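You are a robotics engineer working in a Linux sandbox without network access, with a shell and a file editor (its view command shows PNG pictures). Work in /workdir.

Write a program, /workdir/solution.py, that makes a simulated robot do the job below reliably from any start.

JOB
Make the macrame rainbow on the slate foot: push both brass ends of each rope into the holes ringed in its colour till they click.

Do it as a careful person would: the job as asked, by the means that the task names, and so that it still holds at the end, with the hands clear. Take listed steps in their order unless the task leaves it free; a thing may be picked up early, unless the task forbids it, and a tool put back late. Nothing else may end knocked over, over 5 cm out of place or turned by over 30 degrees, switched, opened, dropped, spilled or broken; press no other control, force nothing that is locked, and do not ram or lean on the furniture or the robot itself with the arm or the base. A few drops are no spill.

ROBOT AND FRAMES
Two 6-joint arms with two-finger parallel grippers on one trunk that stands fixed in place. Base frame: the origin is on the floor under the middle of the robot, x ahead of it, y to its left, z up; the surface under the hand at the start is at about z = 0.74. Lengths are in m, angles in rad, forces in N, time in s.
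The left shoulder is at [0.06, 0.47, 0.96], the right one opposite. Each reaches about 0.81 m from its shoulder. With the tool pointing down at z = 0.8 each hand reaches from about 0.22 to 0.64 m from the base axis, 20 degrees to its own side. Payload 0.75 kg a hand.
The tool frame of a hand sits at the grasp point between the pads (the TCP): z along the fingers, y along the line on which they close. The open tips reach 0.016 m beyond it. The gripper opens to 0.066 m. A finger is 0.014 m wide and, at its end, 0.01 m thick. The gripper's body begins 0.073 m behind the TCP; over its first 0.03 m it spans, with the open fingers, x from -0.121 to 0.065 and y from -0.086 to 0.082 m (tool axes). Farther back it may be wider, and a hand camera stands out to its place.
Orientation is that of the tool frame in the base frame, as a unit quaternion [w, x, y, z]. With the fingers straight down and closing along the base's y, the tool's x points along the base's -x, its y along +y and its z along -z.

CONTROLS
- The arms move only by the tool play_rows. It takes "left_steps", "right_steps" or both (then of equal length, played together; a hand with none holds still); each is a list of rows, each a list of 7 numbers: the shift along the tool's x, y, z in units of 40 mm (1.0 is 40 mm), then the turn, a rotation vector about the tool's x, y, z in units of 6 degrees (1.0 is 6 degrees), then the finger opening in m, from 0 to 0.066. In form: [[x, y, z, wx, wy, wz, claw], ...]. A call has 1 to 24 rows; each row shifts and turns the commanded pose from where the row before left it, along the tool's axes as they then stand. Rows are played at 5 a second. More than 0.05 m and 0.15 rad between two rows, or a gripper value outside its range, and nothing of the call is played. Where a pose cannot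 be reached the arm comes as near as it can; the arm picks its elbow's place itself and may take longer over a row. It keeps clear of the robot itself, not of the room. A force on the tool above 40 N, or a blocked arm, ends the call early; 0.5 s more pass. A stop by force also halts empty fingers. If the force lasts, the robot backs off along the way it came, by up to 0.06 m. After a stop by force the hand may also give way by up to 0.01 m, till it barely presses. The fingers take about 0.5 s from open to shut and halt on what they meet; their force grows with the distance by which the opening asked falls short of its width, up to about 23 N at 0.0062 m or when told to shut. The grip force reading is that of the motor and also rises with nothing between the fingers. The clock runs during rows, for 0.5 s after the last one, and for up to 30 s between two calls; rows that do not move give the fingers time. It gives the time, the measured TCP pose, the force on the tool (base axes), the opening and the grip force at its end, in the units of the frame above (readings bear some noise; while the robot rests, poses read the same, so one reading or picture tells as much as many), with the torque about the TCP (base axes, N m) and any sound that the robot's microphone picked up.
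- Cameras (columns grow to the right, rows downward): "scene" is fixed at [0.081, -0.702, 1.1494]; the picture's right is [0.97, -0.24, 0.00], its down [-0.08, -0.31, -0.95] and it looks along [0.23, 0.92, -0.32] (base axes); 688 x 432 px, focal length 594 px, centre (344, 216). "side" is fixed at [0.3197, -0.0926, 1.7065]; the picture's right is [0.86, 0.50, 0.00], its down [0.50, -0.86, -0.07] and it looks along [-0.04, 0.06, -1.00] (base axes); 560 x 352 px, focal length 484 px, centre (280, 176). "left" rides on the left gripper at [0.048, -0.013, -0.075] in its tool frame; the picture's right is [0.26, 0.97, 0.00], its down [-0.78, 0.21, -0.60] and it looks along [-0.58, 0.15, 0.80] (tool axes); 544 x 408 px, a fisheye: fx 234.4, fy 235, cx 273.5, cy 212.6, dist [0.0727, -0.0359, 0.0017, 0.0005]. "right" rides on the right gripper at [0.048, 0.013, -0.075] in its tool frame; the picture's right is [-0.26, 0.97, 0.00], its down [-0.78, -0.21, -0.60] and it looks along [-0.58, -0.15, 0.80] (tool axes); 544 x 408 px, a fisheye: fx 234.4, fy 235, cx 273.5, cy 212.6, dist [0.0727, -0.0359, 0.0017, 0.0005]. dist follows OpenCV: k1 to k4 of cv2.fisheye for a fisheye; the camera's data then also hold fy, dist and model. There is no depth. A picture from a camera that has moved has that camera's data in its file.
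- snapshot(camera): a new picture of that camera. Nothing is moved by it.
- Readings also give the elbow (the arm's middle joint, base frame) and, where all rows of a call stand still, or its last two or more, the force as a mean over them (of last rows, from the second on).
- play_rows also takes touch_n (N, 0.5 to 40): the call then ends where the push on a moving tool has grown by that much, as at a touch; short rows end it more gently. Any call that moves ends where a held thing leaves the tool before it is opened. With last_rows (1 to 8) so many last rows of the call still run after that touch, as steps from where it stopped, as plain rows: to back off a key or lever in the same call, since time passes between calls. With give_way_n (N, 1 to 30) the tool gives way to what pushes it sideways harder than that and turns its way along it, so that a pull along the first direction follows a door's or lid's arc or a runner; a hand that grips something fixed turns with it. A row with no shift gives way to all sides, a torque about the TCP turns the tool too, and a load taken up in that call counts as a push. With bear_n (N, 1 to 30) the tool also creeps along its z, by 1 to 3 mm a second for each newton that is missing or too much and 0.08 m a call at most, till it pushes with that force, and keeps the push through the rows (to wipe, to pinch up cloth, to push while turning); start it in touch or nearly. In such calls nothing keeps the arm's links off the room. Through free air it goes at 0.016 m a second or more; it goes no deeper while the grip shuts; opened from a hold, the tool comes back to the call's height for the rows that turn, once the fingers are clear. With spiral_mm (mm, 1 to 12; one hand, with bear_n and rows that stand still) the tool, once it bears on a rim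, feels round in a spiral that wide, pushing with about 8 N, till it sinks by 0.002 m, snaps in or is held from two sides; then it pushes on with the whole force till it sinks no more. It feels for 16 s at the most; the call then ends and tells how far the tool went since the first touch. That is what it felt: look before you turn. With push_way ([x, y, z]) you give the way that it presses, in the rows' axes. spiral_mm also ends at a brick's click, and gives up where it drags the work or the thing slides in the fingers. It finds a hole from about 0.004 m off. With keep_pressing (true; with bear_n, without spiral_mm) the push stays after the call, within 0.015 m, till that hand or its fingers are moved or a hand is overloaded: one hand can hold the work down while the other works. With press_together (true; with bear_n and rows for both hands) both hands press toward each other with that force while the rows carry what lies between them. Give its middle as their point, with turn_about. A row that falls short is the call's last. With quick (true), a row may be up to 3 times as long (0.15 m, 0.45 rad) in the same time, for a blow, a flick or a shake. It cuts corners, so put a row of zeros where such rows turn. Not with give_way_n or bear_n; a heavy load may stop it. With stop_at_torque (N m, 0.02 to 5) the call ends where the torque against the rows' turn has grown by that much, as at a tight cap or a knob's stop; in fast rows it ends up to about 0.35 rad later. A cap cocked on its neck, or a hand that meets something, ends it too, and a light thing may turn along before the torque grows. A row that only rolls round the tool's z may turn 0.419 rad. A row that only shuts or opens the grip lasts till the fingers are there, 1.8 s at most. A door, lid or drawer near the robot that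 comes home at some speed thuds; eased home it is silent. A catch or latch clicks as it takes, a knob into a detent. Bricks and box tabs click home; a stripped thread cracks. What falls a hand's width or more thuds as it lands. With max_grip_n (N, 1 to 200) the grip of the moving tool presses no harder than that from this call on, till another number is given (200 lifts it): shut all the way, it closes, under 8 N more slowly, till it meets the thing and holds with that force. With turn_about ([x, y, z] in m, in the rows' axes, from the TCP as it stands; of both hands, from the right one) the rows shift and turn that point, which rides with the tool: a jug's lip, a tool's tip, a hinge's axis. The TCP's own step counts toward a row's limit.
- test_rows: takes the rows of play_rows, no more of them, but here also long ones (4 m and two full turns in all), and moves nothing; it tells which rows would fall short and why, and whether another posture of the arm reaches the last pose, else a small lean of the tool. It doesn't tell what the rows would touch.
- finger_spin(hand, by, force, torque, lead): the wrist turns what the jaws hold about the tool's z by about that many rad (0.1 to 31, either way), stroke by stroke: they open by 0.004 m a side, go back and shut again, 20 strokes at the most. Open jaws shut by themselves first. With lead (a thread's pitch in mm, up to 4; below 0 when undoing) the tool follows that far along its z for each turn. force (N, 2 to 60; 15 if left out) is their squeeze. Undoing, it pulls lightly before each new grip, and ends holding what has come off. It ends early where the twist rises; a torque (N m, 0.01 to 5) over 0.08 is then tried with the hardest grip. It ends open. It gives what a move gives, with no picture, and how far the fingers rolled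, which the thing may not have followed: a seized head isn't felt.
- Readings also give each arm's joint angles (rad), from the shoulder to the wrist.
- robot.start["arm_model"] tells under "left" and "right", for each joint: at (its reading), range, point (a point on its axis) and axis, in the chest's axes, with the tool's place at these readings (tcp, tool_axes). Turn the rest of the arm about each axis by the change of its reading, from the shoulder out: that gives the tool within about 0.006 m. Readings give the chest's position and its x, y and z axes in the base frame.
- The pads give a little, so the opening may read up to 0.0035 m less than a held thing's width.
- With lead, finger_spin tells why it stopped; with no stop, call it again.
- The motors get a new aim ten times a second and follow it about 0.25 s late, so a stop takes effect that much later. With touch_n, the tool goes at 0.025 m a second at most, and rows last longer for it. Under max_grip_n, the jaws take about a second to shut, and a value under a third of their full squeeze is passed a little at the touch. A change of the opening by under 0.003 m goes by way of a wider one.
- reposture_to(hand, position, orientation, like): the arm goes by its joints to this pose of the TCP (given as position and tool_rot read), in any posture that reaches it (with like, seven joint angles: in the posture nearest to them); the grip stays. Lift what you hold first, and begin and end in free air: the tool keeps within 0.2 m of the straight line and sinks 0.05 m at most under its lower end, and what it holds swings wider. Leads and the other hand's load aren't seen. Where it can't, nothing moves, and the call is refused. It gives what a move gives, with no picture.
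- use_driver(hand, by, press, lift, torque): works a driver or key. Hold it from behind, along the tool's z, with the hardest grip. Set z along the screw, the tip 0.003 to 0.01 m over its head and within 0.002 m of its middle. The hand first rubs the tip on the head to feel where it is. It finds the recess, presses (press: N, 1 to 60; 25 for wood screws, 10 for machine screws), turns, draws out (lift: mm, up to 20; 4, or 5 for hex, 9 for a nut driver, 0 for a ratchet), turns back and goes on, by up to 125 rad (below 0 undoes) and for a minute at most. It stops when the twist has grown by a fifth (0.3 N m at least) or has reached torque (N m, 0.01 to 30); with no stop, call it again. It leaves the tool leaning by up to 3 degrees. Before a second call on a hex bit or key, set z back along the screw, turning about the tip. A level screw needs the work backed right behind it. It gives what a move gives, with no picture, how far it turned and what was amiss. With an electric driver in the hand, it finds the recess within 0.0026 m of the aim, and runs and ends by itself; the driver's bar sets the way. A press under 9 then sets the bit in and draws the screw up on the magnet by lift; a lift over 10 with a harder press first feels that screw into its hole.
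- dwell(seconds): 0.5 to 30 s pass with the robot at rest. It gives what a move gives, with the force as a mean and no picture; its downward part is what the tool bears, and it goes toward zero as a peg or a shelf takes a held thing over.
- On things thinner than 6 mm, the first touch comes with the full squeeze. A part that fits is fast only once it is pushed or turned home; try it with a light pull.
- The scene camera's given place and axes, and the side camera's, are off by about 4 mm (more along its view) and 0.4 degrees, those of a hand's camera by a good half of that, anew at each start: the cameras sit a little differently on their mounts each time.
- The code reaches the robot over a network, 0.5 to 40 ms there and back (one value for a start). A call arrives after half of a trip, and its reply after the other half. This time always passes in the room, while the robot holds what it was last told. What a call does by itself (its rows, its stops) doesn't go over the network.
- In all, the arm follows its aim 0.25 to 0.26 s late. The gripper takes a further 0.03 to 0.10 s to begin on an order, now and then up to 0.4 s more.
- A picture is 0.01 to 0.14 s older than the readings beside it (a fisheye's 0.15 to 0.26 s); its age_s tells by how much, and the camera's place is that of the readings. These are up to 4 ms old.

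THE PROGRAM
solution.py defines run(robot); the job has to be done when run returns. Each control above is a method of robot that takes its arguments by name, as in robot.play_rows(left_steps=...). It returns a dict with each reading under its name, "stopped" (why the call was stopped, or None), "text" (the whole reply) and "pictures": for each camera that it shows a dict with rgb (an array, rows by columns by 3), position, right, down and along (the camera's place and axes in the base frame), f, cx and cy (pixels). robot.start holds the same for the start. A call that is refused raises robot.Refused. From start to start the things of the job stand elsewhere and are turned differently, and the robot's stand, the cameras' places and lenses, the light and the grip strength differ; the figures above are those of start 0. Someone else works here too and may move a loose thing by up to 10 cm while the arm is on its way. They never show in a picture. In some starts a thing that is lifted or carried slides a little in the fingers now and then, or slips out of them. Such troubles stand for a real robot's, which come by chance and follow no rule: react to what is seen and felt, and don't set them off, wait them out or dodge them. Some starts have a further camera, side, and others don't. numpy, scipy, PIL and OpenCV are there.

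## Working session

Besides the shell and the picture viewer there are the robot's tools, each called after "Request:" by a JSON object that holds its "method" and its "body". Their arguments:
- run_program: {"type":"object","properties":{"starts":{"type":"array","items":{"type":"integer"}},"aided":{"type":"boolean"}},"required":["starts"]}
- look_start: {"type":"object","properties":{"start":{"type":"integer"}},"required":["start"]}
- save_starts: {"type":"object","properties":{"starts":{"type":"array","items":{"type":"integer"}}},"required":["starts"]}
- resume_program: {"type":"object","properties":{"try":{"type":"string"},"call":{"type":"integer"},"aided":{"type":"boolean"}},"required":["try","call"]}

Start 0 reads:
time_s: 0.0
left_position: [0.3277, 0.1333, 0.9847]
left_tool_rot: [-0.007, 0.002, 1.0, 0.009]
left_ft_force: [-0.2, 0.0, -0.6]
left_ft_torque: [-0.03, 0.04, -0.01]
left_opening: 0.066
left_gripper_force: 0.0
left_joint angles: [0.899, 0.272, 0.0, 1.461, 0.0, 1.429, 0.895]
left_elbow: [0.146, 0.3604, 1.2329]
right_position: [0.3152, -0.1604, 1.0652]
right_tool_rot: [-0.006, -0.003, 1.0, -0.008]
right_ft_force: [0.8, 1.3, -0.1]
right_ft_torque: [-0.01, -0.02, 0.0]
right_opening: 0.0658
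right_gripper_force: 0.0
right_joint angles: [0.881, 0.157, 0.0, 1.354, 0.0, 1.651, 0.876]
right_elbow: [0.1298, -0.3876, 1.2467]
chest position: [0.0, -0.0, 0.9601]
chest axes: [[1.0, 0.0, 0.0], [0.0, 1.0, 0.0], [0.0, 0.0, 1.0]]
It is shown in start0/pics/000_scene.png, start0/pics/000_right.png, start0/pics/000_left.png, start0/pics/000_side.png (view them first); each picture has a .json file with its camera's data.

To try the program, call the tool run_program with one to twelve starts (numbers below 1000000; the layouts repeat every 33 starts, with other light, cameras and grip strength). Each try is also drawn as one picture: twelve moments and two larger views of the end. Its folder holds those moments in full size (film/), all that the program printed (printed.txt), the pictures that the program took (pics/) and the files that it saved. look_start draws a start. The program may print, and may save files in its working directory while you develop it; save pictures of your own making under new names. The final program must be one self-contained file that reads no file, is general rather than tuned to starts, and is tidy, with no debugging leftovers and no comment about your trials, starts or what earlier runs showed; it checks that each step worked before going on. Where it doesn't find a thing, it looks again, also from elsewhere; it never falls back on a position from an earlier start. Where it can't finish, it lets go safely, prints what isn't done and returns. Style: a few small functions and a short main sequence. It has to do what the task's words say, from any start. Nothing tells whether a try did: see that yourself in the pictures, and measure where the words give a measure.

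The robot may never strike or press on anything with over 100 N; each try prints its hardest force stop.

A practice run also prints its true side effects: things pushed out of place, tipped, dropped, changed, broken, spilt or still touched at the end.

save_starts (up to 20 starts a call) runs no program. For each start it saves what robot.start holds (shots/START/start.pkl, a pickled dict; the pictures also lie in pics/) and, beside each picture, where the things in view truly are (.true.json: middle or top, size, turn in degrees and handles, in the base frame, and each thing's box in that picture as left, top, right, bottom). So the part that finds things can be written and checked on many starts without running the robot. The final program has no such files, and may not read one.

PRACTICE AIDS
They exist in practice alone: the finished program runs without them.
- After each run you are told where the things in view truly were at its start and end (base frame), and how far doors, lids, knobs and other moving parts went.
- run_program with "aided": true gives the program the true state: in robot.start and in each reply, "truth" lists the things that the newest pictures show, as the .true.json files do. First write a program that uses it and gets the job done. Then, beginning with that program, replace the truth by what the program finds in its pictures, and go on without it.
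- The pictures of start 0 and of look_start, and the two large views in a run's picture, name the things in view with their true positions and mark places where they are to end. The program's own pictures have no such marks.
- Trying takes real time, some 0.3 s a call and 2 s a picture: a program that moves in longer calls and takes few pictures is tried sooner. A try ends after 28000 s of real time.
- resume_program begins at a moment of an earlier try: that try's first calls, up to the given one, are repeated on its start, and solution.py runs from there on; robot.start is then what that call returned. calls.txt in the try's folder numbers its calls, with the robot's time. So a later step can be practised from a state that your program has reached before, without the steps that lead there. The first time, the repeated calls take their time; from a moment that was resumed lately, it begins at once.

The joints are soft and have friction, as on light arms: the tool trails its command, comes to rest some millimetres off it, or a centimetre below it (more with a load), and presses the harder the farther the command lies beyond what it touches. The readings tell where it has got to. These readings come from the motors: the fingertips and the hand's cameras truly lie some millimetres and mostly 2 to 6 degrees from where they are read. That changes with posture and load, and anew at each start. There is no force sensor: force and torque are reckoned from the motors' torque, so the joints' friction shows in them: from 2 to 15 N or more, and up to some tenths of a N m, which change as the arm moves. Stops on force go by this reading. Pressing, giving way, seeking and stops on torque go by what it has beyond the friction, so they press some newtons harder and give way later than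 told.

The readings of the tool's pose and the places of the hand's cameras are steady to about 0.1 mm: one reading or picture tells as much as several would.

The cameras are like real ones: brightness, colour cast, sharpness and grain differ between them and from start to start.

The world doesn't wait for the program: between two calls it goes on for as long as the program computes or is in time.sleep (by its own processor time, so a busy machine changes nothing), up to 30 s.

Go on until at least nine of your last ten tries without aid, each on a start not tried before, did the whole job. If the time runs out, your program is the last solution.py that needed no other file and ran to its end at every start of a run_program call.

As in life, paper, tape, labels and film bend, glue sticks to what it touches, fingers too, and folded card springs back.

```bash
cd /workdir; ls -laR . | head -50; cat start0/pics/*.json; nproc; free -g; python3 -c "import cv2, scipy, numpy; print(cv2.__version__, scipy.__version__, numpy.__version__)"
```

```text
.:
total 16
drwxr-xr-x  4 agent agent 4096 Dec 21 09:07 .
drwxr-xr-x 22 root  root  4096 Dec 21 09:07 ..
drwxr-xr-x  2 agent agent 4096 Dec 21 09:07 pics
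drwxr-xr-x  3 agent agent 4096 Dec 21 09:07 start0

./pics:
total 8
drwxr-xr-x 2 agent agent 4096 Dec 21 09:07 .
drwxr-xr-x 4 agent agent 4096 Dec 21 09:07 ..

./start0:
total 12
drwxr-xr-x 3 agent agent 4096 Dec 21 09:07 .
drwxr-xr-x 4 agent agent 4096 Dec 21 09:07 ..
drwxr-xr-x 2 agent agent 4096 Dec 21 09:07 pics

./start0/pics:
total 1220
drwxr-xr-x 2 agent agent   4096 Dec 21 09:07 .
drwxr-xr-x 3 agent agent   4096 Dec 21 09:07 ..
-rw-r--r-- 1 agent agent    272 Jan  1  1970 000_left.json
-rw-r--r-- 1 agent agent 288995 Jan  1  1970 000_left.png
-rw-r--r-- 1 agent agent    273 Jan  1  1970 000_right.json
-rw-r--r-- 1 agent agent 285296 Jan  1  1970 000_right.png
-rw-r--r-- 1 agent agent    196 Jan  1  1970 000_scene.json
-rw-r--r-- 1 agent agent 372829 Jan  1  1970 000_scene.png
-rw-r--r-- 1 agent agent    197 Jan  1  1970 000_side.json
-rw-r--r-- 1 agent agent 268621 Jan  1  1970 000_side.png
{"position": [0.28, 0.1197, 1.0611], "right": [-0.2521, 0.9675, 0.0191], "down": [0.7845, 0.1927, 0.5894], "along": [0.5665, 0.1636, -0.8076], "f": 234.4, "cx": 273.5, "cy": 212.6, "fy": 235.0, "dist": [0.0727, -0.0359, 0.0017, 0.0005], "model": "fisheye", "age_s": 0.171}{"position": [0.2693, -0.147, 1.14], "right": [0.2521, 0.9676, -0.018], "down": [0.7838, -0.1933, 0.5902], "along": [0.5675, -0.1629, -0.8071], "f": 234.4, "cx": 273.5, "cy": 212.6, "fy": 235.0, "dist": [0.0727, -0.0359, 0.0017, 0.0005], "model": "fisheye", "age_s": 0.177}{"position": [0.081, -0.702, 1.1494], "right": [0.9708, -0.2398, 0.0], "down": [-0.0756, -0.3061, -0.949], "along": [0.2276, 0.9213, -0.3153], "f": 593.5, "cx": 344.0, "cy": 216.0, "age_s": 0.046}{"position": [0.3197, -0.0926, 1.7065], "right": [0.865, 0.5017, 0.0], "down": [0.5003, -0.8626, -0.0743], "along": [-0.0373, 0.0643, -0.9972], "f":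 483.6, "cx": 280.0, "cy": 176.0, "age_s": 0.051}2
               total        used        free      shared  buff/cache   available
Mem:               3           0           3           0           0           3
Swap:              0           0           0
4.12.0 1.16.1 2.3.5
```

View /workdir/start0/pics/000_scene.png

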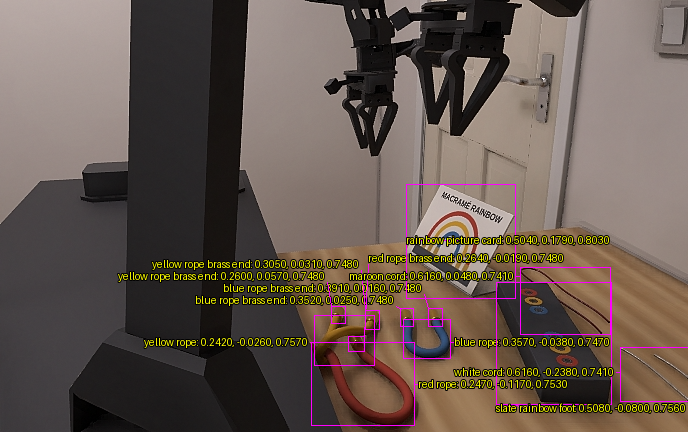

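View /workdir/start0/pics/000_side.png

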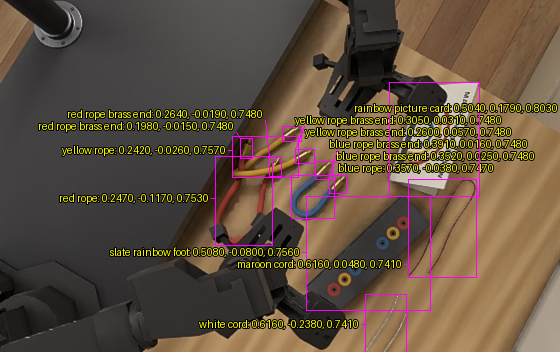

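View /workdir/start0/pics/000_left.png

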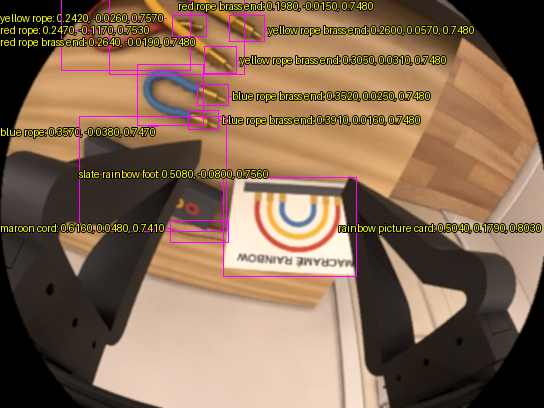

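View /workdir/start0/pics/000_right.png

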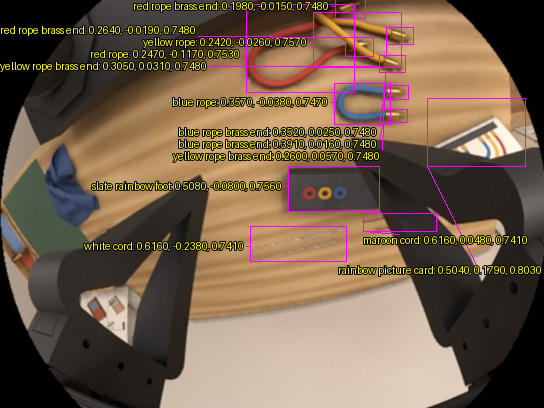

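Request:
{"method": "save_starts", "body": {"starts": [0,1,2,3,4,5,6,7,8,9,10,11,12,13,14,15]}}

```text
shots/0: start.pkl, pics/000_scene.true.json, pics/000_right.true.json, pics/000_left.true.json, pics/000_side.true.json
shots/1: start.pkl, pics/000_scene.true.json, pics/000_right.true.json, pics/000_left.true.json, pics/000_side.true.json
shots/2: start.pkl, pics/000_scene.true.json, pics/000_right.true.json, pics/000_left.true.json, pics/000_side.true.json
shots/3: start.pkl, pics/000_scene.true.json, pics/000_right.true.json, pics/000_left.true.json, pics/000_side.true.json
shots/4: start.pkl, pics/000_scene.true.json, pics/000_right.true.json, pics/000_left.true.json, pics/000_side.true.json
shots/5: start.pkl, pics/000_scene.true.json, pics/000_right.true.json, pics/000_left.true.json, pics/000_side.true.json
shots/6: start.pkl, pics/000_scene.true.json, pics/000_right.true.json, pics/000_left.true.json, pics/000_side.true.json
shots/7: start.pkl, pics/000_scene.true.json, pics/000_right.true.json, pics/000_left.true.json, pics/000_side.true.json
shots/8: start.pkl, pics/000_scene.true.json, pics/000_right.true.json, pics/000_left.true.json, pics/000_side.true.json
shots/9: start.pkl, pics/000_scene.true.json, pics/000_right.true.json, pics/000_left.true.json, pics/000_side.true.json
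shots/10: start.pkl, pics/000_scene.true.json, pics/000_right.true.json, pics/000_left.true.json, pics/000_side.true.json
shots/11: start.pkl, pics/000_scene.true.json, pics/000_right.true.json, pics/000_left.true.json, pics/000_side.true.json
shots/12: start.pkl, pics/000_scene.true.json, pics/000_right.true.json, pics/000_left.true.json, pics/000_side.true.json
shots/13: start.pkl, pics/000_scene.true.json, pics/000_right.true.json, pics/000_left.true.json, pics/000_side.true.json
shots/14: start.pkl, pics/000_scene.true.json, pics/000_right.true.json, pics/000_left.true.json, pics/000_side.true.json
shots/15: start.pkl, pics/000_scene.true.json, pics/000_right.true.json, pics/000_left.true.json, pics/000_side.true.json
```

```bash
cd /workdir; ls shots/*/pics | head -60; cat shots/0/pics/000_side.true.json; python3 -c "
import pickle,pprint
s=pickle.load(open('shots/0/start.pkl','rb'))
for k,v in s.items():
    if k=='pictures':
        for c,p in v.items(): print(c,{a:(b if a!='rgb' else b.shape) for a,b in p.items()})
    else: print(k); pprint.pprint(v,width=200)
"
```

```text
shots/0/pics:
000_left.json
000_left.png
000_left.true.json
000_right.json
000_right.png
000_right.true.json
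000_scene.json
000_scene.png
000_scene.true.json
000_side.json
000_side.png
000_side.true.json

shots/1/pics:
000_left.json
000_left.png
000_left.true.json
000_right.json
000_right.png
000_right.true.json
000_scene.json
000_scene.png
000_scene.true.json
000_side.json
000_side.png
000_side.true.json

shots/10/pics:
000_left.json
000_left.png
000_left.true.json
000_right.json
000_right.png
000_right.true.json
000_scene.json
000_scene.png
000_scene.true.json
000_side.json
000_side.png
000_side.true.json

shots/11/pics:
000_left.json
000_left.png
000_left.true.json
000_right.json
000_right.png
000_right.true.json
000_scene.json
000_scene.png
000_scene.true.json
000_side.json
000_side.png
000_side.true.json

shots/12/pics:
000_left.json
000_left.png
000_left.true.json
{"time_s": 0.0, "things": [{"name": "blue rope", "centre": [0.357, -0.038, 0.747], "corners": [[0.332, -0.062, 0.746], [0.369, -0.071, 0.746], [0.387, -0.001, 0.748], [0.347, 0.008, 0.748]], "top_z": 0.748, "box": [291, 175, 334, 218]}, {"name": "blue rope brass end", "centre": [0.352, 0.025, 0.748], "size": [0.015, 0.015, 0.04], "yaw": -15.0, "tilt": 90, "foot_top_z": [0.74, 0.755], "box": [315, 161, 332, 179]}, {"name": "blue rope brass end", "centre": [0.391, 0.016, 0.748], "size": [0.015, 0.015, 0.04], "yaw": 168.0, "tilt": 90, "foot_top_z": [0.74, 0.756], "box": [329, 175, 346, 193]}, {"name": "yellow rope", "centre": [0.242, -0.026, 0.757], "corners": [[0.204, -0.073, 0.763], [0.21, -0.072, 0.776], [0.296, 0.015, 0.748], [0.253, 0.041, 0.749]], "top_z": 0.782, "box": [232, 136, 298, 177]}, {"name": "yellow rope brass end", "centre": [0.26, 0.057, 0.748], "size": [0.015, 0.015, 0.04], "yaw": -114.0, "tilt": 88, "foot_top_z": [0.739, 0.756], "box": [282, 126, 301, 141]}, {"name": "yellow rope brass end", "centre":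 [0.305, 0.031, 0.748], "size": [0.015, 0.015, 0.04], "yaw": 157.0, "tilt": 90, "foot_top_z": [0.74, 0.756], "box": [295, 149, 314, 163]}, {"name": "red rope", "centre": [0.247, -0.117, 0.753], "corners": [[0.201, -0.032, 0.749], [0.237, -0.188, 0.753], [0.285, -0.173, 0.746], [0.263, -0.037, 0.748]], "top_z": 0.765, "box": [215, 156, 272, 245]}, {"name": "red rope brass end", "centre": [0.198, -0.015, 0.748], "size": [0.015, 0.015, 0.04], "yaw": -154.0, "tilt": 88, "foot_top_z": [0.739, 0.758], "box": [240, 138, 252, 158]}, {"name": "red rope brass end", "centre": [0.264, -0.019, 0.748], "size": [0.015, 0.015, 0.04], "yaw": 178.0, "tilt": 90, "foot_top_z": [0.74, 0.755], "box": [269, 157, 281, 176]}, {"name": "rainbow picture card", "centre": [0.504, 0.179, 0.803], "size": [0.2, 0.098, 0.126], "yaw": -79.0, "tilt": 0, "foot_top_z": [0.74, 0.866], "box": [389, 82, 479, 196]}, {"name": "slate rainbow foot", "centre": [0.508, -0.08, 0.756], "size": [0.26, 0.075, 0.032], "yaw": -107.0, "tilt": 0, "foot_top_z": [0.74, 0.772], "box": [306, 196, 430, 310]}, {"name": "maroon cord", "centre": [0.616, 0.048, 0.741], "corners": [[0.607, 0.149, 0.741], [0.6, -0.075, 0.741], [0.631, -0.05, 0.741], [0.627, 0.149, 0.741]], "top_z": 0.741, "box": [408, 179, 476, 277]}, {"name": "white cord", "centre": [0.616, -0.238, 0.741], "corners": [[0.601, -0.115, 0.741], [0.607, -0.339, 0.741], [0.627, -0.339, 0.741], [0.631, -0.14, 0.741]], "top_z": 0.741, "box": [365, 294, 406, 352]}]}stopped
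None
text
('time_s: 0.0\n'
 'left_position: [0.3277, 0.1333, 0.9847]\n'
 'left_tool_rot: [-0.007, 0.002, 1.0, 0.009]\n'
 'left_ft_force: [-0.2, 0.0, -0.6]\n'
 'left_ft_torque: [-0.03, 0.04, -0.01]\n'
 'left_opening: 0.066\n'
 'left_gripper_force: 0.0\n'
 'left_joint angles: [0.899, 0.272, 0.0, 1.461, 0.0, 1.429, 0.895]\n'
 'left_elbow: [0.146, 0.3604, 1.2329]\n'
 'right_position: [0.3152, -0.1604, 1.0652]\n'
 'right_tool_rot: [-0.006, -0.003, 1.0, -0.008]\n'
 'right_ft_force: [0.8, 1.3, -0.1]\n'
 'right_ft_torque: [-0.01, -0.02, 0.0]\n'
 'right_opening: 0.0658\n'
 'right_gripper_force: 0.0\n'
 'right_joint angles: [0.881, 0.157, 0.0, 1.354, 0.0, 1.651, 0.876]\n'
 'right_elbow: [0.1298, -0.3876, 1.2467]\n'
 'chest position: [0.0, -0.0, 0.9601]\n'
 'chest axes: [[1.0, 0.0, 0.0], [0.0, 1.0, 0.0], [0.0, 0.0, 1.0]]')
time_s
0.0
left_position
[0.3277, 0.1333, 0.9847]
left_tool_rot
[-0.007, 0.002, 1.0, 0.009]
left_ft_force
[-0.2, 0.0, -0.6]
left_ft_torque
[-0.03, 0.04, -0.01]
left_opening
0.066
left_gripper_force
0.0
left_joint angles
[0.899, 0.272, 0.0, 1.461, 0.0, 1.429, 0.895]
left_elbow
[0.146, 0.3604, 1.2329]
right_position
[0.3152, -0.1604, 1.0652]
right_tool_rot
[-0.006, -0.003, 1.0, -0.008]
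right_ft_force
[0.8, 1.3, -0.1]
right_ft_torque
[-0.01, -0.02, 0.0]
right_opening
0.0658
right_gripper_force
0.0
right_joint angles
[0.881, 0.157, 0.0, 1.354, 0.0, 1.651, 0.876]
right_elbow
[0.1298, -0.3876, 1.2467]
chest position
[0.0, -0.0, 0.9601]
chest axes
[[1.0, 0.0, 0.0], [0.0, 1.0, 0.0], [0.0, 0.0, 1.0]]
scene {'position': array([ 0.081 , -0.702 ,  1.1494]), 'right': array([ 0.9708, -0.2398,  0.    ]), 'down': array([-0.0756, -0.3061, -0.949 ]), 'along': array([ 0.2276,  0.9213, -0.3153]), 'f': 593.5, 'cx': 344.0, 'cy': 216.0, 'age_s': 0.046, 'rgb': (432, 688, 3)}
right {'position': array([ 0.2693, -0.147 ,  1.14  ]), 'right': array([ 0.2521,  0.9676, -0.018 ]), 'down': array([ 0.7838, -0.1933,  0.5902]), 'along': array([ 0.5675, -0.1629, -0.8071]), 'f': 234.4, 'cx': 273.5, 'cy': 212.6, 'fy': 235.0, 'dist': array([ 0.0727, -0.0359,  0.0017,  0.0005]), 'model': 'fisheye', 'age_s': 0.177, 'rgb': (408, 544, 3)}
left {'position': array([0.28  , 0.1197, 1.0611]), 'right': array([-0.2521,  0.9675,  0.0191]), 'down': array([0.7845, 0.1927, 0.5894]), 'along': array([ 0.5665,  0.1636, -0.8076]), 'f': 234.4, 'cx': 273.5, 'cy': 212.6, 'fy': 235.0, 'dist': array([ 0.0727, -0.0359,  0.0017,  0.0005]), 'model': 'fisheye', 'age_s': 0.171, 'rgb': (408, 544, 3)}
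side {'position': array([ 0.3197, -0.0926,  1.7065]), 'right': array([0.865 , 0.5017, 0.    ]), 'down': array([ 0.5003, -0.8626, -0.0743]), 'along': array([-0.0373,  0.0643, -0.9972]), 'f': 483.6, 'cx': 280.0, 'cy': 176.0, 'age_s': 0.051, 'rgb': (352, 560, 3)}
arm_model
{'left': {'at': [0.89884, 0.27297, 0.0, 1.46032, 0.00052, 1.42995, 0.89518],
          'axis': [[0.0, 0.0, -1.0], [0.7827, 0.6224, 0.0], [0.0, 0.0, 0.0], [0.7827, 0.6224, 0.0], [-0.6142, 0.7723, 0.1618], [0.7826, 0.6225, -0.0005], [0.0138, -0.0166, 0.9998]],
          'point': [[0.06, 0.47, -0.048], [0.06, 0.47, 0.0], [0.06, 0.47, 0.0], [0.146, 0.3618, 0.2728], [0.2689, 0.2074, 0.2405], [0.3303, 0.1301, 0.2243], [0.3289, 0.1319, 0.1196]],
          'range': [[-3.05433, 3.05433], [-1.81514, 1.22173], [0.0, 0.0], [0.03491, 3.10669], [-3.05433, 3.05433], [-1.8326, 2.19911], [-3.05433, 3.05433]],
          'slides': [False, False, False, False, False, False, False],
          'tcp': [0.3276, 0.1334, 0.0246],
          'tool_axes': [[-0.9999, 0.0027, 0.0131], [0.003, 0.9999, 0.0166], [-0.0131, 0.0166, -0.9998]]},
 'right': {'at': [0.88139, 0.15708, 0.0, 1.35368, 0.00035, 1.65091, 0.87581],
           'axis': [[0.0, 0.0, 1.0], [-0.7717, 0.636, 0.0], [0.0, 0.0, 0.0], [-0.7717, 0.636, 0.0], [0.6349, 0.7703, 0.06], [-0.7717, 0.636, 0.0003], [-0.013, -0.0153, -0.9998]],
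           'point': [[0.06, -0.47, -0.0481], [0.06, -0.47, 0.0], [0.06, -0.47, 0.0], [0.1273, -0.3884, 0.287], [0.2542, -0.2343, 0.299], [0.3177, -0.1573, 0.305], [0.3164, -0.1589, 0.2003]],
           'range': [[-3.05433, 3.05433], [-1.81514, 1.22173], [0.0, 0.0], [0.03491, 3.10669], [-3.05433, 3.05433], [-1.8326, 2.19911], [-3.05433, 3.05433]],
           'slides': [False, False, False, False, False, False, False],
           'tcp': [0.3152, -0.1604, 0.1053],
           'tool_axes': [[-0.9999, -0.0047, 0.0123], [-0.0049, 0.9999, -0.0153], [-0.0122, -0.0153, -0.9998]]}}
```

Request:
{"method": "save_starts", "body": {"starts": [16,17,18,19,20,21]}}

```text
shots/16: start.pkl, pics/000_scene.true.json, pics/000_right.true.json, pics/000_left.true.json, pics/000_side.true.json
shots/17: start.pkl, pics/000_scene.true.json, pics/000_right.true.json, pics/000_left.true.json, pics/000_side.true.json
shots/18: start.pkl, pics/000_scene.true.json, pics/000_right.true.json, pics/000_left.true.json, pics/000_side.true.json
shots/19: start.pkl, pics/000_scene.true.json, pics/000_right.true.json, pics/000_left.true.json, pics/000_side.true.json
shots/20: start.pkl, pics/000_scene.true.json, pics/000_right.true.json, pics/000_left.true.json, pics/000_side.true.json
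shots/21: start.pkl, pics/000_scene.true.json, pics/000_right.true.json, pics/000_left.true.json, pics/000_side.true.json
```

```bash
cd /workdir; mkdir -p tools view; cat > tools/mont.py <<'E'
import sys,cv2,numpy as np
def mont(files,out,cols=3,w=None,labels=None):
    ims=[cv2.imread(f) if isinstance(f,str) else f for f in files]
    if w: ims=[cv2.resize(i,(w,int(i.shape[0]*w/i.shape[1])),interpolation=cv2.INTER_AREA if w<i.shape[1] else cv2.INTER_CUBIC) for i in ims]
    H=max(i.shape[0] for i in ims);W=max(i.shape[1] for i in ims)
    rows=(len(ims)+cols-1)//cols
    o=np.zeros((rows*H,cols*W,3),np.uint8)
    for k,i in enumerate(ims):
        i=i.copy()
        l=labels[k] if labels else (files[k][-32:] if isinstance(files[k],str) else str(k))
        cv2.putText(i,l,(3,14),0,0.45,(0,255,0),1)
        o[k//cols*H:k//cols*H+i.shape[0],k%cols*W:k%cols*W+i.shape[1]]=i
    cv2.imwrite(out,o)
if __name__=='__main__':
    mont(sys.argv[4:],sys.argv[1],int(sys.argv[2]),int(sys.argv[3]) or None)
E
ls shots/*/pics/000_side.png | wc -l; python3 tools/mont.py view/a.png 3 0 shots/{0,1,2,3,4,5,6,7,8}/pics/000_scene.png;  python3 tools/mont.py view/b.png 3 0 shots/{0,1,2,3,4,5,6,7,8}/pics/000_right.png
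python3 - <<'E'
import json,glob,pickle,os
for s in range(16):
    th={}
    for f in glob.glob(f'shots/{s}/pics/*.true.json'):
        for t in json.load(open(f))['things']:
            th[(t['name'],tuple(t['centre']))]=t
    st=pickle.load(open(f'shots/{s}/start.pkl','rb'))
    print(s,list(st['pictures']),st['left_position'],st['right_position'],st['chest position'])
    for (n,c),t in sorted(th.items()):
        if 'cord' in n: print('   ',n,c);continue
        print('   ',n,c,t.get('size'),t.get('yaw'),t.get('tilt'),t.get('top_z',t.get('foot_top_z')))
E
```

```text
22
0 ['scene', 'right', 'left', 'side'] [0.3277, 0.1333, 0.9847] [0.3152, -0.1604, 1.0652] [0.0, -0.0, 0.9601]
    blue rope (0.357, -0.038, 0.747) None None None 0.748
    blue rope brass end (0.352, 0.025, 0.748) [0.015, 0.015, 0.04] -15.0 90 [0.74, 0.755]
    blue rope brass end (0.391, 0.016, 0.748) [0.015, 0.015, 0.04] 168.0 90 [0.74, 0.756]
    maroon cord (0.616, 0.048, 0.741)
    rainbow picture card (0.504, 0.179, 0.803) [0.2, 0.098, 0.126] -79.0 0 [0.74, 0.866]
    red rope (0.247, -0.117, 0.753) None None None 0.765
    red rope brass end (0.198, -0.015, 0.748) [0.015, 0.015, 0.04] -154.0 88 [0.739, 0.758]
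    red rope brass end (0.264, -0.019, 0.748) [0.015, 0.015, 0.04] 178.0 90 [0.74, 0.755]
    slate rainbow foot (0.508, -0.08, 0.756) [0.26, 0.075, 0.032] -107.0 0 [0.74, 0.772]
    white cord (0.616, -0.238, 0.741)
    yellow rope (0.242, -0.026, 0.757) None None None 0.782
    yellow rope brass end (0.26, 0.057, 0.748) [0.015, 0.015, 0.04] -114.0 88 [0.739, 0.756]
    yellow rope brass end (0.305, 0.031, 0.748) [0.015, 0.015, 0.04] 157.0 90 [0.74, 0.756]
1 ['scene', 'right', 'left', 'side'] [0.3461, 0.0632, 0.9574] [0.353, -0.2808, 1.054] [-0.0001, -0.0003, 0.9601]
    blue rope (0.316, -0.084, 0.747) None None None 0.749
    blue rope brass end (0.315, -0.022, 0.748) [0.015, 0.015, 0.04] -149.0 88 [0.739, 0.756]
    blue rope brass end (0.355, -0.033, 0.748) [0.015, 0.015, 0.04] 162.0 90 [0.74, 0.756]
    maroon cord (0.616, -0.002, 0.741)
    rainbow picture card (0.468, 0.118, 0.803) [0.2, 0.098, 0.126] -110.0 0 [0.74, 0.866]
    red rope (0.173, -0.249, 0.746) None None None 0.748
    red rope brass end (0.193, -0.146, 0.748) [0.015, 0.015, 0.04] -103.0 90 [0.74, 0.755]
    red rope brass end (0.23, -0.16, 0.748) [0.015, 0.015, 0.04] 158.0 90 [0.74, 0.755]
    slate rainbow foot (0.448, -0.142, 0.756) [0.26, 0.075, 0.032] -95.0 0 [0.74, 0.772]
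    white cord (0.616, -0.288, 0.741)
    yellow rope (0.3, -0.176, 0.75) None None None 0.758
    yellow rope brass end (0.274, -0.08, 0.748) [0.015, 0.015, 0.04] 176.0 90 [0.738, 0.758]
    yellow rope brass end (0.384, -0.127, 0.75) [0.015, 0.015, 0.04] 119.0 97 [0.737, 0.763]
2 ['scene', 'right', 'left', 'side'] [0.3382, 0.1015, 1.0072] [0.3073, -0.1752, 1.0665] [0.0001, -0.0001, 0.96]
    blue rope (0.397, -0.155, 0.747) None None None 0.748
    blue rope brass end (0.382, -0.094, 0.748) [0.015, 0.015, 0.04] -115.0 90 [0.74, 0.755]
    blue rope brass end (0.421, -0.096, 0.748) [0.015, 0.015, 0.04] 177.0 90 [0.74, 0.756]
    maroon cord (0.616, 0.048, 0.741)
    rainbow picture card (0.425, 0.189, 0.803) [0.2, 0.098, 0.126] -95.0 0 [0.74, 0.866]
    red rope (0.267, -0.077, 0.747) None None None 0.748
    red rope brass end (0.262, 0.028, 0.748) [0.015, 0.015, 0.04] -3.0 90 [0.74, 0.755]
    red rope brass end (0.301, 0.025, 0.748) [0.015, 0.015, 0.04] 174.0 90 [0.74, 0.755]
    slate rainbow foot (0.512, -0.08, 0.756) [0.26, 0.075, 0.032] -96.0 0 [0.74, 0.772]
    yellow rope (0.346, -0.049, 0.747) None None None 0.748
    yellow rope brass end (0.338, 0.036, 0.748) [0.015, 0.015, 0.04] -24.0 90 [0.74, 0.755]
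    yellow rope brass end (0.377, 0.03, 0.748) [0.015, 0.015, 0.04] 175.0 90 [0.74, 0.755]
3 ['scene', 'right', 'left', 'side'] [0.3475, 0.0597, 0.9574] [0.3435, -0.2378, 1.0696] [0.0, -0.0001, 0.96]
    blue rope (0.361, -0.104, 0.747) None None None 0.748
    blue rope brass end (0.373, -0.042, 0.748) [0.015, 0.015, 0.04] -31.0 90 [0.74, 0.755]
    blue rope brass end (0.408, -0.061, 0.748) [0.015, 0.015, 0.04] 152.0 90 [0.74, 0.756]
    maroon cord (0.616, 0.048, 0.741)
    rainbow picture card (0.431, 0.202, 0.803) [0.2, 0.098, 0.126] -104.0 0 [0.74, 0.866]
    red rope (0.249, -0.322, 0.753) None None None 0.759
    red rope brass end (0.335, -0.325, 0.749) [0.015, 0.015, 0.04] 26.0 73 [0.735, 0.764]
    red rope brass end (0.338, -0.266, 0.749) [0.015, 0.015, 0.04] -9.0 82 [0.737, 0.761]
    slate rainbow foot (0.504, -0.08, 0.756) [0.26, 0.075, 0.032] -95.0 0 [0.74, 0.772]
    white cord (0.616, -0.238, 0.741)
    yellow rope (0.273, -0.009, 0.747) None None None 0.749
    yellow rope brass end (0.283, 0.078, 0.748) [0.015, 0.015, 0.04] -106.0 89 [0.74, 0.756]
    yellow rope brass end (0.321, 0.06, 0.748) [0.015, 0.015, 0.04] -135.0 89 [0.74, 0.756]
4 ['scene', 'right', 'left', 'side'] [0.271, 0.101, 1.0601] [0.3529, -0.2238, 1.0651] [-0.0, 0.0001, 0.9602]
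    blue rope (0.315, -0.069, 0.768) None None None 0.779
    blue rope brass end (0.37, -0.103, 0.749) [0.015, 0.015, 0.04] 171.0 70 [0.735, 0.763]
    blue rope brass end (0.375, -0.047, 0.749) [0.015, 0.015, 0.04] 154.0 74 [0.735, 0.763]
    rainbow picture card (0.513, 0.193, 0.803) [0.2, 0.098, 0.126] -81.0 0 [0.74, 0.866]
    red rope (0.215, -0.076, 0.747) None None None 0.748
    red rope brass end (0.2, 0.029, 0.748) [0.015, 0.015, 0.04] -1.0 90 [0.74, 0.755]
    red rope brass end (0.24, 0.027, 0.748) [0.015, 0.015, 0.04] 177.0 90 [0.74, 0.755]
    slate rainbow foot (0.488, -0.061, 0.756) [0.26, 0.075, 0.032] -88.0 0 [0.74, 0.772]
    white cord (0.616, -0.238, 0.741)
    yellow rope (0.319, -0.085, 0.747) None None None 0.748
    yellow rope brass end (0.296, -0.003, 0.748) [0.015, 0.015, 0.04] 1.0 90 [0.74, 0.756]
    yellow rope brass end (0.338, 0.0, 0.748) [0.015, 0.015, 0.04] 86.0 91 [0.74, 0.756]
5 ['scene', 'right', 'left', 'side'] [0.3402, 0.0954, 0.9838] [0.3645, -0.2039, 1.0176] [-0.0001, 0.0002, 0.9598]
    blue rope (0.395, -0.128, 0.747) None None None 0.748
    blue rope brass end (0.351, -0.082, 0.748) [0.015, 0.015, 0.04] 24.0 90 [0.74, 0.755]
    blue rope brass end (0.388, -0.065, 0.748) [0.015, 0.015, 0.04] -154.0 90 [0.74, 0.756]
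    maroon cord (0.616, 0.048, 0.741)
    rainbow picture card (0.466, 0.168, 0.803) [0.2, 0.098, 0.126] -96.0 0 [0.74, 0.866]
    red rope (0.219, -0.093, 0.747) None None None 0.748
    red rope brass end (0.199, 0.009, 0.748) [0.015, 0.015, 0.04] 8.0 90 [0.74, 0.755]
    red rope brass end (0.238, 0.014, 0.748) [0.015, 0.015, 0.04] -173.0 90 [0.74, 0.755]
    slate rainbow foot (0.488, -0.136, 0.756) [0.26, 0.075, 0.032] -96.0 0 [0.74, 0.772]
    white cord (0.616, -0.238, 0.741)
    yellow rope (0.29, -0.044, 0.747) None None None 0.748
    yellow rope brass end (0.277, 0.042, 0.748) [0.015, 0.015, 0.04] -17.0 90 [0.74, 0.755]
    yellow rope brass end (0.316, 0.034, 0.748) [0.015, 0.015, 0.04] 170.0 90 [0.74, 0.755]
6 ['scene', 'right', 'left', 'side'] [0.3468, 0.0673, 1.0302] [0.4526, -0.3562, 1.0277] [-0.0, -0.0, 0.9599]
    blue rope (0.346, -0.134, 0.747) None None None 0.748
    blue rope brass end (0.337, -0.071, 0.748) [0.015, 0.015, 0.04] 178.0 90 [0.74, 0.755]
    blue rope brass end (0.377, -0.079, 0.748) [0.015, 0.015, 0.04] 169.0 90 [0.74, 0.756]
    maroon cord (0.616, -0.002, 0.741)
    rainbow picture card (0.46, 0.148, 0.803) [0.2, 0.098, 0.126] -108.0 0 [0.74, 0.866]
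    red rope (0.253, -0.107, 0.747) None None None 0.748
    red rope brass end (0.221, -0.006, 0.748) [0.015, 0.015, 0.04] 7.0 90 [0.74, 0.755]
    red rope brass end (0.26, -0.001, 0.748) [0.015, 0.015, 0.04] -174.0 90 [0.74, 0.755]
    slate rainbow foot (0.49, -0.129, 0.756) [0.26, 0.075, 0.032] -68.0 0 [0.74, 0.772]
    white cord (0.616, -0.288, 0.741)
    yellow rope (0.283, -0.161, 0.753) None None None 0.759
    yellow rope brass end (0.265, -0.079, 0.748) [0.015, 0.015, 0.04] -136.0 90 [0.74, 0.755]
    yellow rope brass end (0.305, -0.079, 0.748) [0.015, 0.015, 0.04] -107.0 89 [0.74, 0.756]
7 ['scene', 'right', 'left', 'side'] [0.2834, 0.0563, 1.0413] [0.4361, -0.3462, 1.0148] [0.0, -0.0, 0.9599]
    blue rope (0.413, -0.144, 0.747) None None None 0.748
    blue rope brass end (0.391, -0.085, 0.748) [0.015, 0.015, 0.04] 179.0 90 [0.74, 0.755]
    blue rope brass end (0.431, -0.083, 0.748) [0.015, 0.015, 0.04] -178.0 90 [0.74, 0.756]
    rainbow picture card (0.456, 0.158, 0.803) [0.2, 0.098, 0.126] -92.0 0 [0.74, 0.866]
    red rope (0.293, -0.159, 0.747) None None None 0.748
    red rope brass end (0.256, -0.063, 0.748) [0.015, 0.015, 0.04] 20.0 90 [0.74, 0.755]
    red rope brass end (0.294, -0.05, 0.748) [0.015, 0.015, 0.04] -159.0 90 [0.74, 0.756]
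    slate rainbow foot (0.515, -0.139, 0.756) [0.26, 0.075, 0.032] -100.0 0 [0.74, 0.772]
    white cord (0.666, -0.288, 0.741)
    yellow rope (0.354, -0.096, 0.748) None None None 0.749
    yellow rope brass end (0.337, -0.013, 0.748) [0.015, 0.015, 0.04] 180.0 90 [0.74, 0.755]
    yellow rope brass end (0.377, -0.012, 0.748) [0.015, 0.015, 0.04] -179.0 90 [0.74, 0.756]
8 ['scene', 'right', 'left', 'side'] [0.3238, 0.1399, 0.9893] [0.325, -0.137, 1.0138] [0.0, -0.0, 0.9599]
    blue rope (0.353, -0.089, 0.747) None None None 0.748
    blue rope brass end (0.333, -0.028, 0.748) [0.015, 0.015, 0.04] -117.0 90 [0.74, 0.756]
    blue rope brass end (0.373, -0.028, 0.748) [0.015, 0.015, 0.04] -179.0 90 [0.74, 0.756]
    maroon cord (0.616, 0.048, 0.741)
    rainbow picture card (0.488, 0.177, 0.803) [0.2, 0.098, 0.126] -107.0 0 [0.74, 0.866]
    red rope (0.258, -0.115, 0.747) None None None 0.748
    red rope brass end (0.203, -0.025, 0.748) [0.015, 0.015, 0.04] 22.0 90 [0.74, 0.755]
    red rope brass end (0.24, -0.011, 0.748) [0.015, 0.015, 0.04] -160.0 90 [0.74, 0.755]
    slate rainbow foot (0.461, -0.093, 0.756) [0.26, 0.075, 0.032] -99.0 0 [0.74, 0.772]
    white cord (0.616, -0.238, 0.741)
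    yellow rope (0.331, -0.036, 0.752) None None None 0.76
    yellow rope brass end (0.311, 0.045, 0.748) [0.015, 0.015, 0.04] 3.0 90 [0.74, 0.756]
    yellow rope brass end (0.351, 0.047, 0.748) [0.015, 0.015, 0.04] -177.0 90 [0.74, 0.756]
9 ['scene', 'right', 'left', 'side'] [0.2618, 0.1247, 1.084] [0.315, -0.161, 1.0765] [0.0001, -0.0001, 0.9601]
    blue rope (0.382, -0.044, 0.747) None None None 0.748
    blue rope brass end (0.394, 0.019, 0.748) [0.015, 0.015, 0.04] 158.0 90 [0.74, 0.755]
    blue rope brass end (0.428, -0.001, 0.748) [0.015, 0.015, 0.04] 150.0 90 [0.74, 0.756]
    rainbow picture card (0.529, 0.144, 0.803) [0.2, 0.098, 0.126] -85.0 0 [0.74, 0.866]
    red rope (0.244, -0.105, 0.747) None None None 0.748
    red rope brass end (0.221, -0.002, 0.748) [0.015, 0.015, 0.04] 3.0 90 [0.74, 0.755]
    red rope brass end (0.261, 0.0, 0.748) [0.015, 0.015, 0.04] -179.0 90 [0.74, 0.755]
    slate rainbow foot (0.525, -0.122, 0.756) [0.26, 0.075, 0.032] -91.0 0 [0.74, 0.772]
    yellow rope (0.324, -0.044, 0.751) None None None 0.759
    yellow rope brass end (0.311, 0.037, 0.748) [0.015, 0.015, 0.04] -160.0 90 [0.74, 0.755]
    yellow rope brass end (0.35, 0.038, 0.748) [0.015, 0.015, 0.04] -166.0 90 [0.74, 0.755]
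10 ['scene', 'right', 'left', 'side'] [0.3346, 0.1148, 1.023] [0.3167, -0.1576, 1.0481] [0.0002, 0.0001, 0.9601]
    blue rope (0.343, 0.016, 0.747) None None None 0.748
    blue rope brass end (0.346, 0.081, 0.748) [0.015, 0.015, 0.04] -31.0 90 [0.74, 0.755]
    blue rope brass end (0.382, 0.063, 0.748) [0.015, 0.015, 0.04] 155.0 90 [0.74, 0.756]
    maroon cord (0.616, 0.098, 0.741)
    rainbow picture card (0.518, 0.2, 0.803) [0.2, 0.098, 0.126] -86.0 0 [0.74, 0.866]
    red rope (0.221, -0.101, 0.747) None None None 0.748
    red rope brass end (0.19, 0.0, 0.748) [0.015, 0.015, 0.04] 9.0 90 [0.74, 0.755]
    red rope brass end (0.229, 0.005, 0.748) [0.015, 0.015, 0.04] -174.0 90 [0.74, 0.755]
    slate rainbow foot (0.462, -0.052, 0.756) [0.26, 0.075, 0.032] -90.0 0 [0.74, 0.772]
    white cord (0.616, -0.188, 0.741)
    yellow rope (0.289, -0.056, 0.753) None None None 0.766
    yellow rope brass end (0.265, 0.021, 0.748) [0.015, 0.015, 0.04] -3.0 90 [0.74, 0.756]
    yellow rope brass end (0.305, 0.021, 0.748) [0.015, 0.015, 0.04] -174.0 90 [0.74, 0.755]
11 ['scene', 'right', 'left', 'side'] [0.337, 0.1077, 1.0232] [0.3634, -0.2052, 1.0405] [-0.0001, 0.0001, 0.96]
    blue rope (0.368, -0.187, 0.747) None None None 0.748
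    blue rope brass end (0.369, -0.123, 0.748) [0.015, 0.015, 0.04] -22.0 90 [0.74, 0.756]
    blue rope brass end (0.407, -0.137, 0.748) [0.015, 0.015, 0.04] -16.0 90 [0.739, 0.756]
    maroon cord (0.616, -0.002, 0.741)
    rainbow picture card (0.514, 0.127, 0.803) [0.2, 0.098, 0.126] -81.0 0 [0.74, 0.866]
    red rope (0.275, -0.155, 0.747) None None None 0.748
    red rope brass end (0.244, -0.054, 0.748) [0.015, 0.015, 0.04] 8.0 90 [0.74, 0.755]
    red rope brass end (0.283, -0.05, 0.748) [0.015, 0.015, 0.04] -174.0 90 [0.74, 0.755]
    slate rainbow foot (0.506, -0.17, 0.756) [0.26, 0.075, 0.032] -110.0 0 [0.74, 0.772]
    white cord (0.616, -0.288, 0.741)
    yellow rope (0.343, -0.065, 0.747) None None None 0.748
    yellow rope brass end (0.353, 0.019, 0.748) [0.015, 0.015, 0.04] -20.0 90 [0.74, 0.756]
    yellow rope brass end (0.391, 0.006, 0.748) [0.015, 0.015, 0.04] -20.0 90 [0.74, 0.755]
12 ['scene', 'right', 'left', 'side'] [0.3474, 0.0652, 1.0283] [0.361, -0.2696, 1.041] [-0.0001, -0.0, 0.9601]
    blue rope (0.368, -0.184, 0.747) None None None 0.748
    blue rope brass end (0.337, -0.129, 0.748) [0.015, 0.015, 0.04] 10.0 90 [0.74, 0.755]
    blue rope brass end (0.376, -0.121, 0.748) [0.015, 0.015, 0.04] -167.0 90 [0.74, 0.756]
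    maroon cord (0.616, 0.048, 0.741)
    rainbow picture card (0.445, 0.134, 0.803) [0.2, 0.098, 0.126] -100.0 0 [0.74, 0.866]
    red rope (0.271, -0.068, 0.747) None None None 0.748
    red rope brass end (0.213, 0.019, 0.748) [0.015, 0.015, 0.04] 25.0 90 [0.74, 0.755]
    red rope brass end (0.249, 0.035, 0.748) [0.015, 0.015, 0.04] -157.0 90 [0.74, 0.755]
    slate rainbow foot (0.467, -0.13, 0.756) [0.26, 0.075, 0.032] -98.0 0 [0.74, 0.772]
    white cord (0.616, -0.238, 0.741)
    yellow rope (0.339, -0.016, 0.747) None None None 0.748
    yellow rope brass end (0.294, 0.055, 0.748) [0.015, 0.015, 0.04] 4.0 90 [0.74, 0.755]
    yellow rope brass end (0.331, 0.068, 0.748) [0.015, 0.015, 0.04] -158.0 90 [0.74, 0.755]
13 ['scene', 'right', 'left', 'side'] [0.327, 0.134, 0.995] [0.3176, -0.1553, 1.0467] [-0.0, 0.0, 0.9599]
    blue rope (0.382, -0.002, 0.747) None None None 0.748
    blue rope brass end (0.338, 0.044, 0.748) [0.015, 0.015, 0.04] 24.0 90 [0.74, 0.755]
    blue rope brass end (0.374, 0.062, 0.748) [0.015, 0.015, 0.04] -154.0 90 [0.74, 0.756]
    maroon cord (0.616, 0.048, 0.741)
    rainbow picture card (0.464, 0.206, 0.803) [0.2, 0.098, 0.126] -94.0 0 [0.74, 0.866]
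    red rope (0.198, -0.035, 0.747) None None None 0.748
    red rope brass end (0.217, 0.069, 0.748) [0.015, 0.015, 0.04] -19.0 90 [0.74, 0.755]
    red rope brass end (0.254, 0.054, 0.748) [0.015, 0.015, 0.04] 158.0 90 [0.74, 0.755]
    slate rainbow foot (0.46, -0.058, 0.756) [0.26, 0.075, 0.032] -84.0 0 [0.74, 0.772]
    white cord (0.616, -0.238, 0.741)
    yellow rope (0.291, -0.096, 0.747) None None None 0.748
    yellow rope brass end (0.284, -0.012, 0.748) [0.015, 0.015, 0.04] -18.0 90 [0.74, 0.755]
    yellow rope brass end (0.323, -0.017, 0.748) [0.015, 0.015, 0.04] 175.0 90 [0.74, 0.755]
14 ['scene', 'right', 'left', 'side'] [0.2826, 0.0648, 1.0836] [0.3497, -0.2864, 1.0219] [-0.0, 0.0, 0.9599]
    blue rope (0.414, -0.094, 0.747) None None None 0.748
    blue rope brass end (0.367, -0.051, 0.748) [0.015, 0.015, 0.04] 28.0 90 [0.74, 0.755]
    blue rope brass end (0.402, -0.032, 0.748) [0.015, 0.015, 0.04] -150.0 90 [0.74, 0.756]
    rainbow picture card (0.406, 0.171, 0.803) [0.2, 0.098, 0.126] -102.0 0 [0.74, 0.866]
    red rope (0.251, -0.22, 0.747) None None None 0.748
    red rope brass end (0.19, -0.135, 0.748) [0.015, 0.015, 0.04] 27.0 90 [0.74, 0.755]
    red rope brass end (0.226, -0.118, 0.748) [0.015, 0.015, 0.04] -156.0 90 [0.74, 0.755]
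    slate rainbow foot (0.49, -0.135, 0.756) [0.26, 0.075, 0.032] -88.0 0 [0.74, 0.772]
    white cord (0.616, -0.238, 0.741)
    yellow rope (0.269, -0.061, 0.747) None None None 0.748
    yellow rope brass end (0.276, 0.023, 0.748) [0.015, 0.015, 0.04] -29.0 90 [0.74, 0.755]
    yellow rope brass end (0.314, 0.01, 0.748) [0.015, 0.015, 0.04] 163.0 90 [0.74, 0.755]
15 ['scene', 'right', 'left', 'side'] [0.3406, 0.0937, 1.0285] [0.3246, -0.1377, 1.0022] [0.0001, -0.0, 0.96]
    blue rope (0.319, -0.036, 0.747) None None None 0.749
    blue rope brass end (0.335, 0.026, 0.748) [0.015, 0.015, 0.04] -127.0 88 [0.74, 0.756]
    blue rope brass end (0.369, 0.004, 0.748) [0.015, 0.015, 0.04] 148.0 90 [0.74, 0.756]
    maroon cord (0.616, 0.048, 0.741)
    rainbow picture card (0.506, 0.149, 0.803) [0.2, 0.098, 0.126] -87.0 0 [0.74, 0.866]
    red rope (0.278, -0.047, 0.758) None None None 0.786
    red rope brass end (0.193, 0.016, 0.748) [0.015, 0.015, 0.04] 38.0 89 [0.739, 0.757]
    red rope brass end (0.223, 0.044, 0.749) [0.015, 0.015, 0.04] -4.0 81 [0.737, 0.76]
    slate rainbow foot (0.493, -0.115, 0.756) [0.26, 0.075, 0.032] -78.0 0 [0.74, 0.772]
    white cord (0.616, -0.238, 0.741)
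    yellow rope (0.364, -0.129, 0.76) None None None 0.776
    yellow rope brass end (0.385, -0.202, 0.749) [0.015, 0.015, 0.04] -34.0 69 [0.733, 0.766]
    yellow rope brass end (0.426, -0.184, 0.749) [0.015, 0.015, 0.04] -20.0 78 [0.735, 0.762]
```

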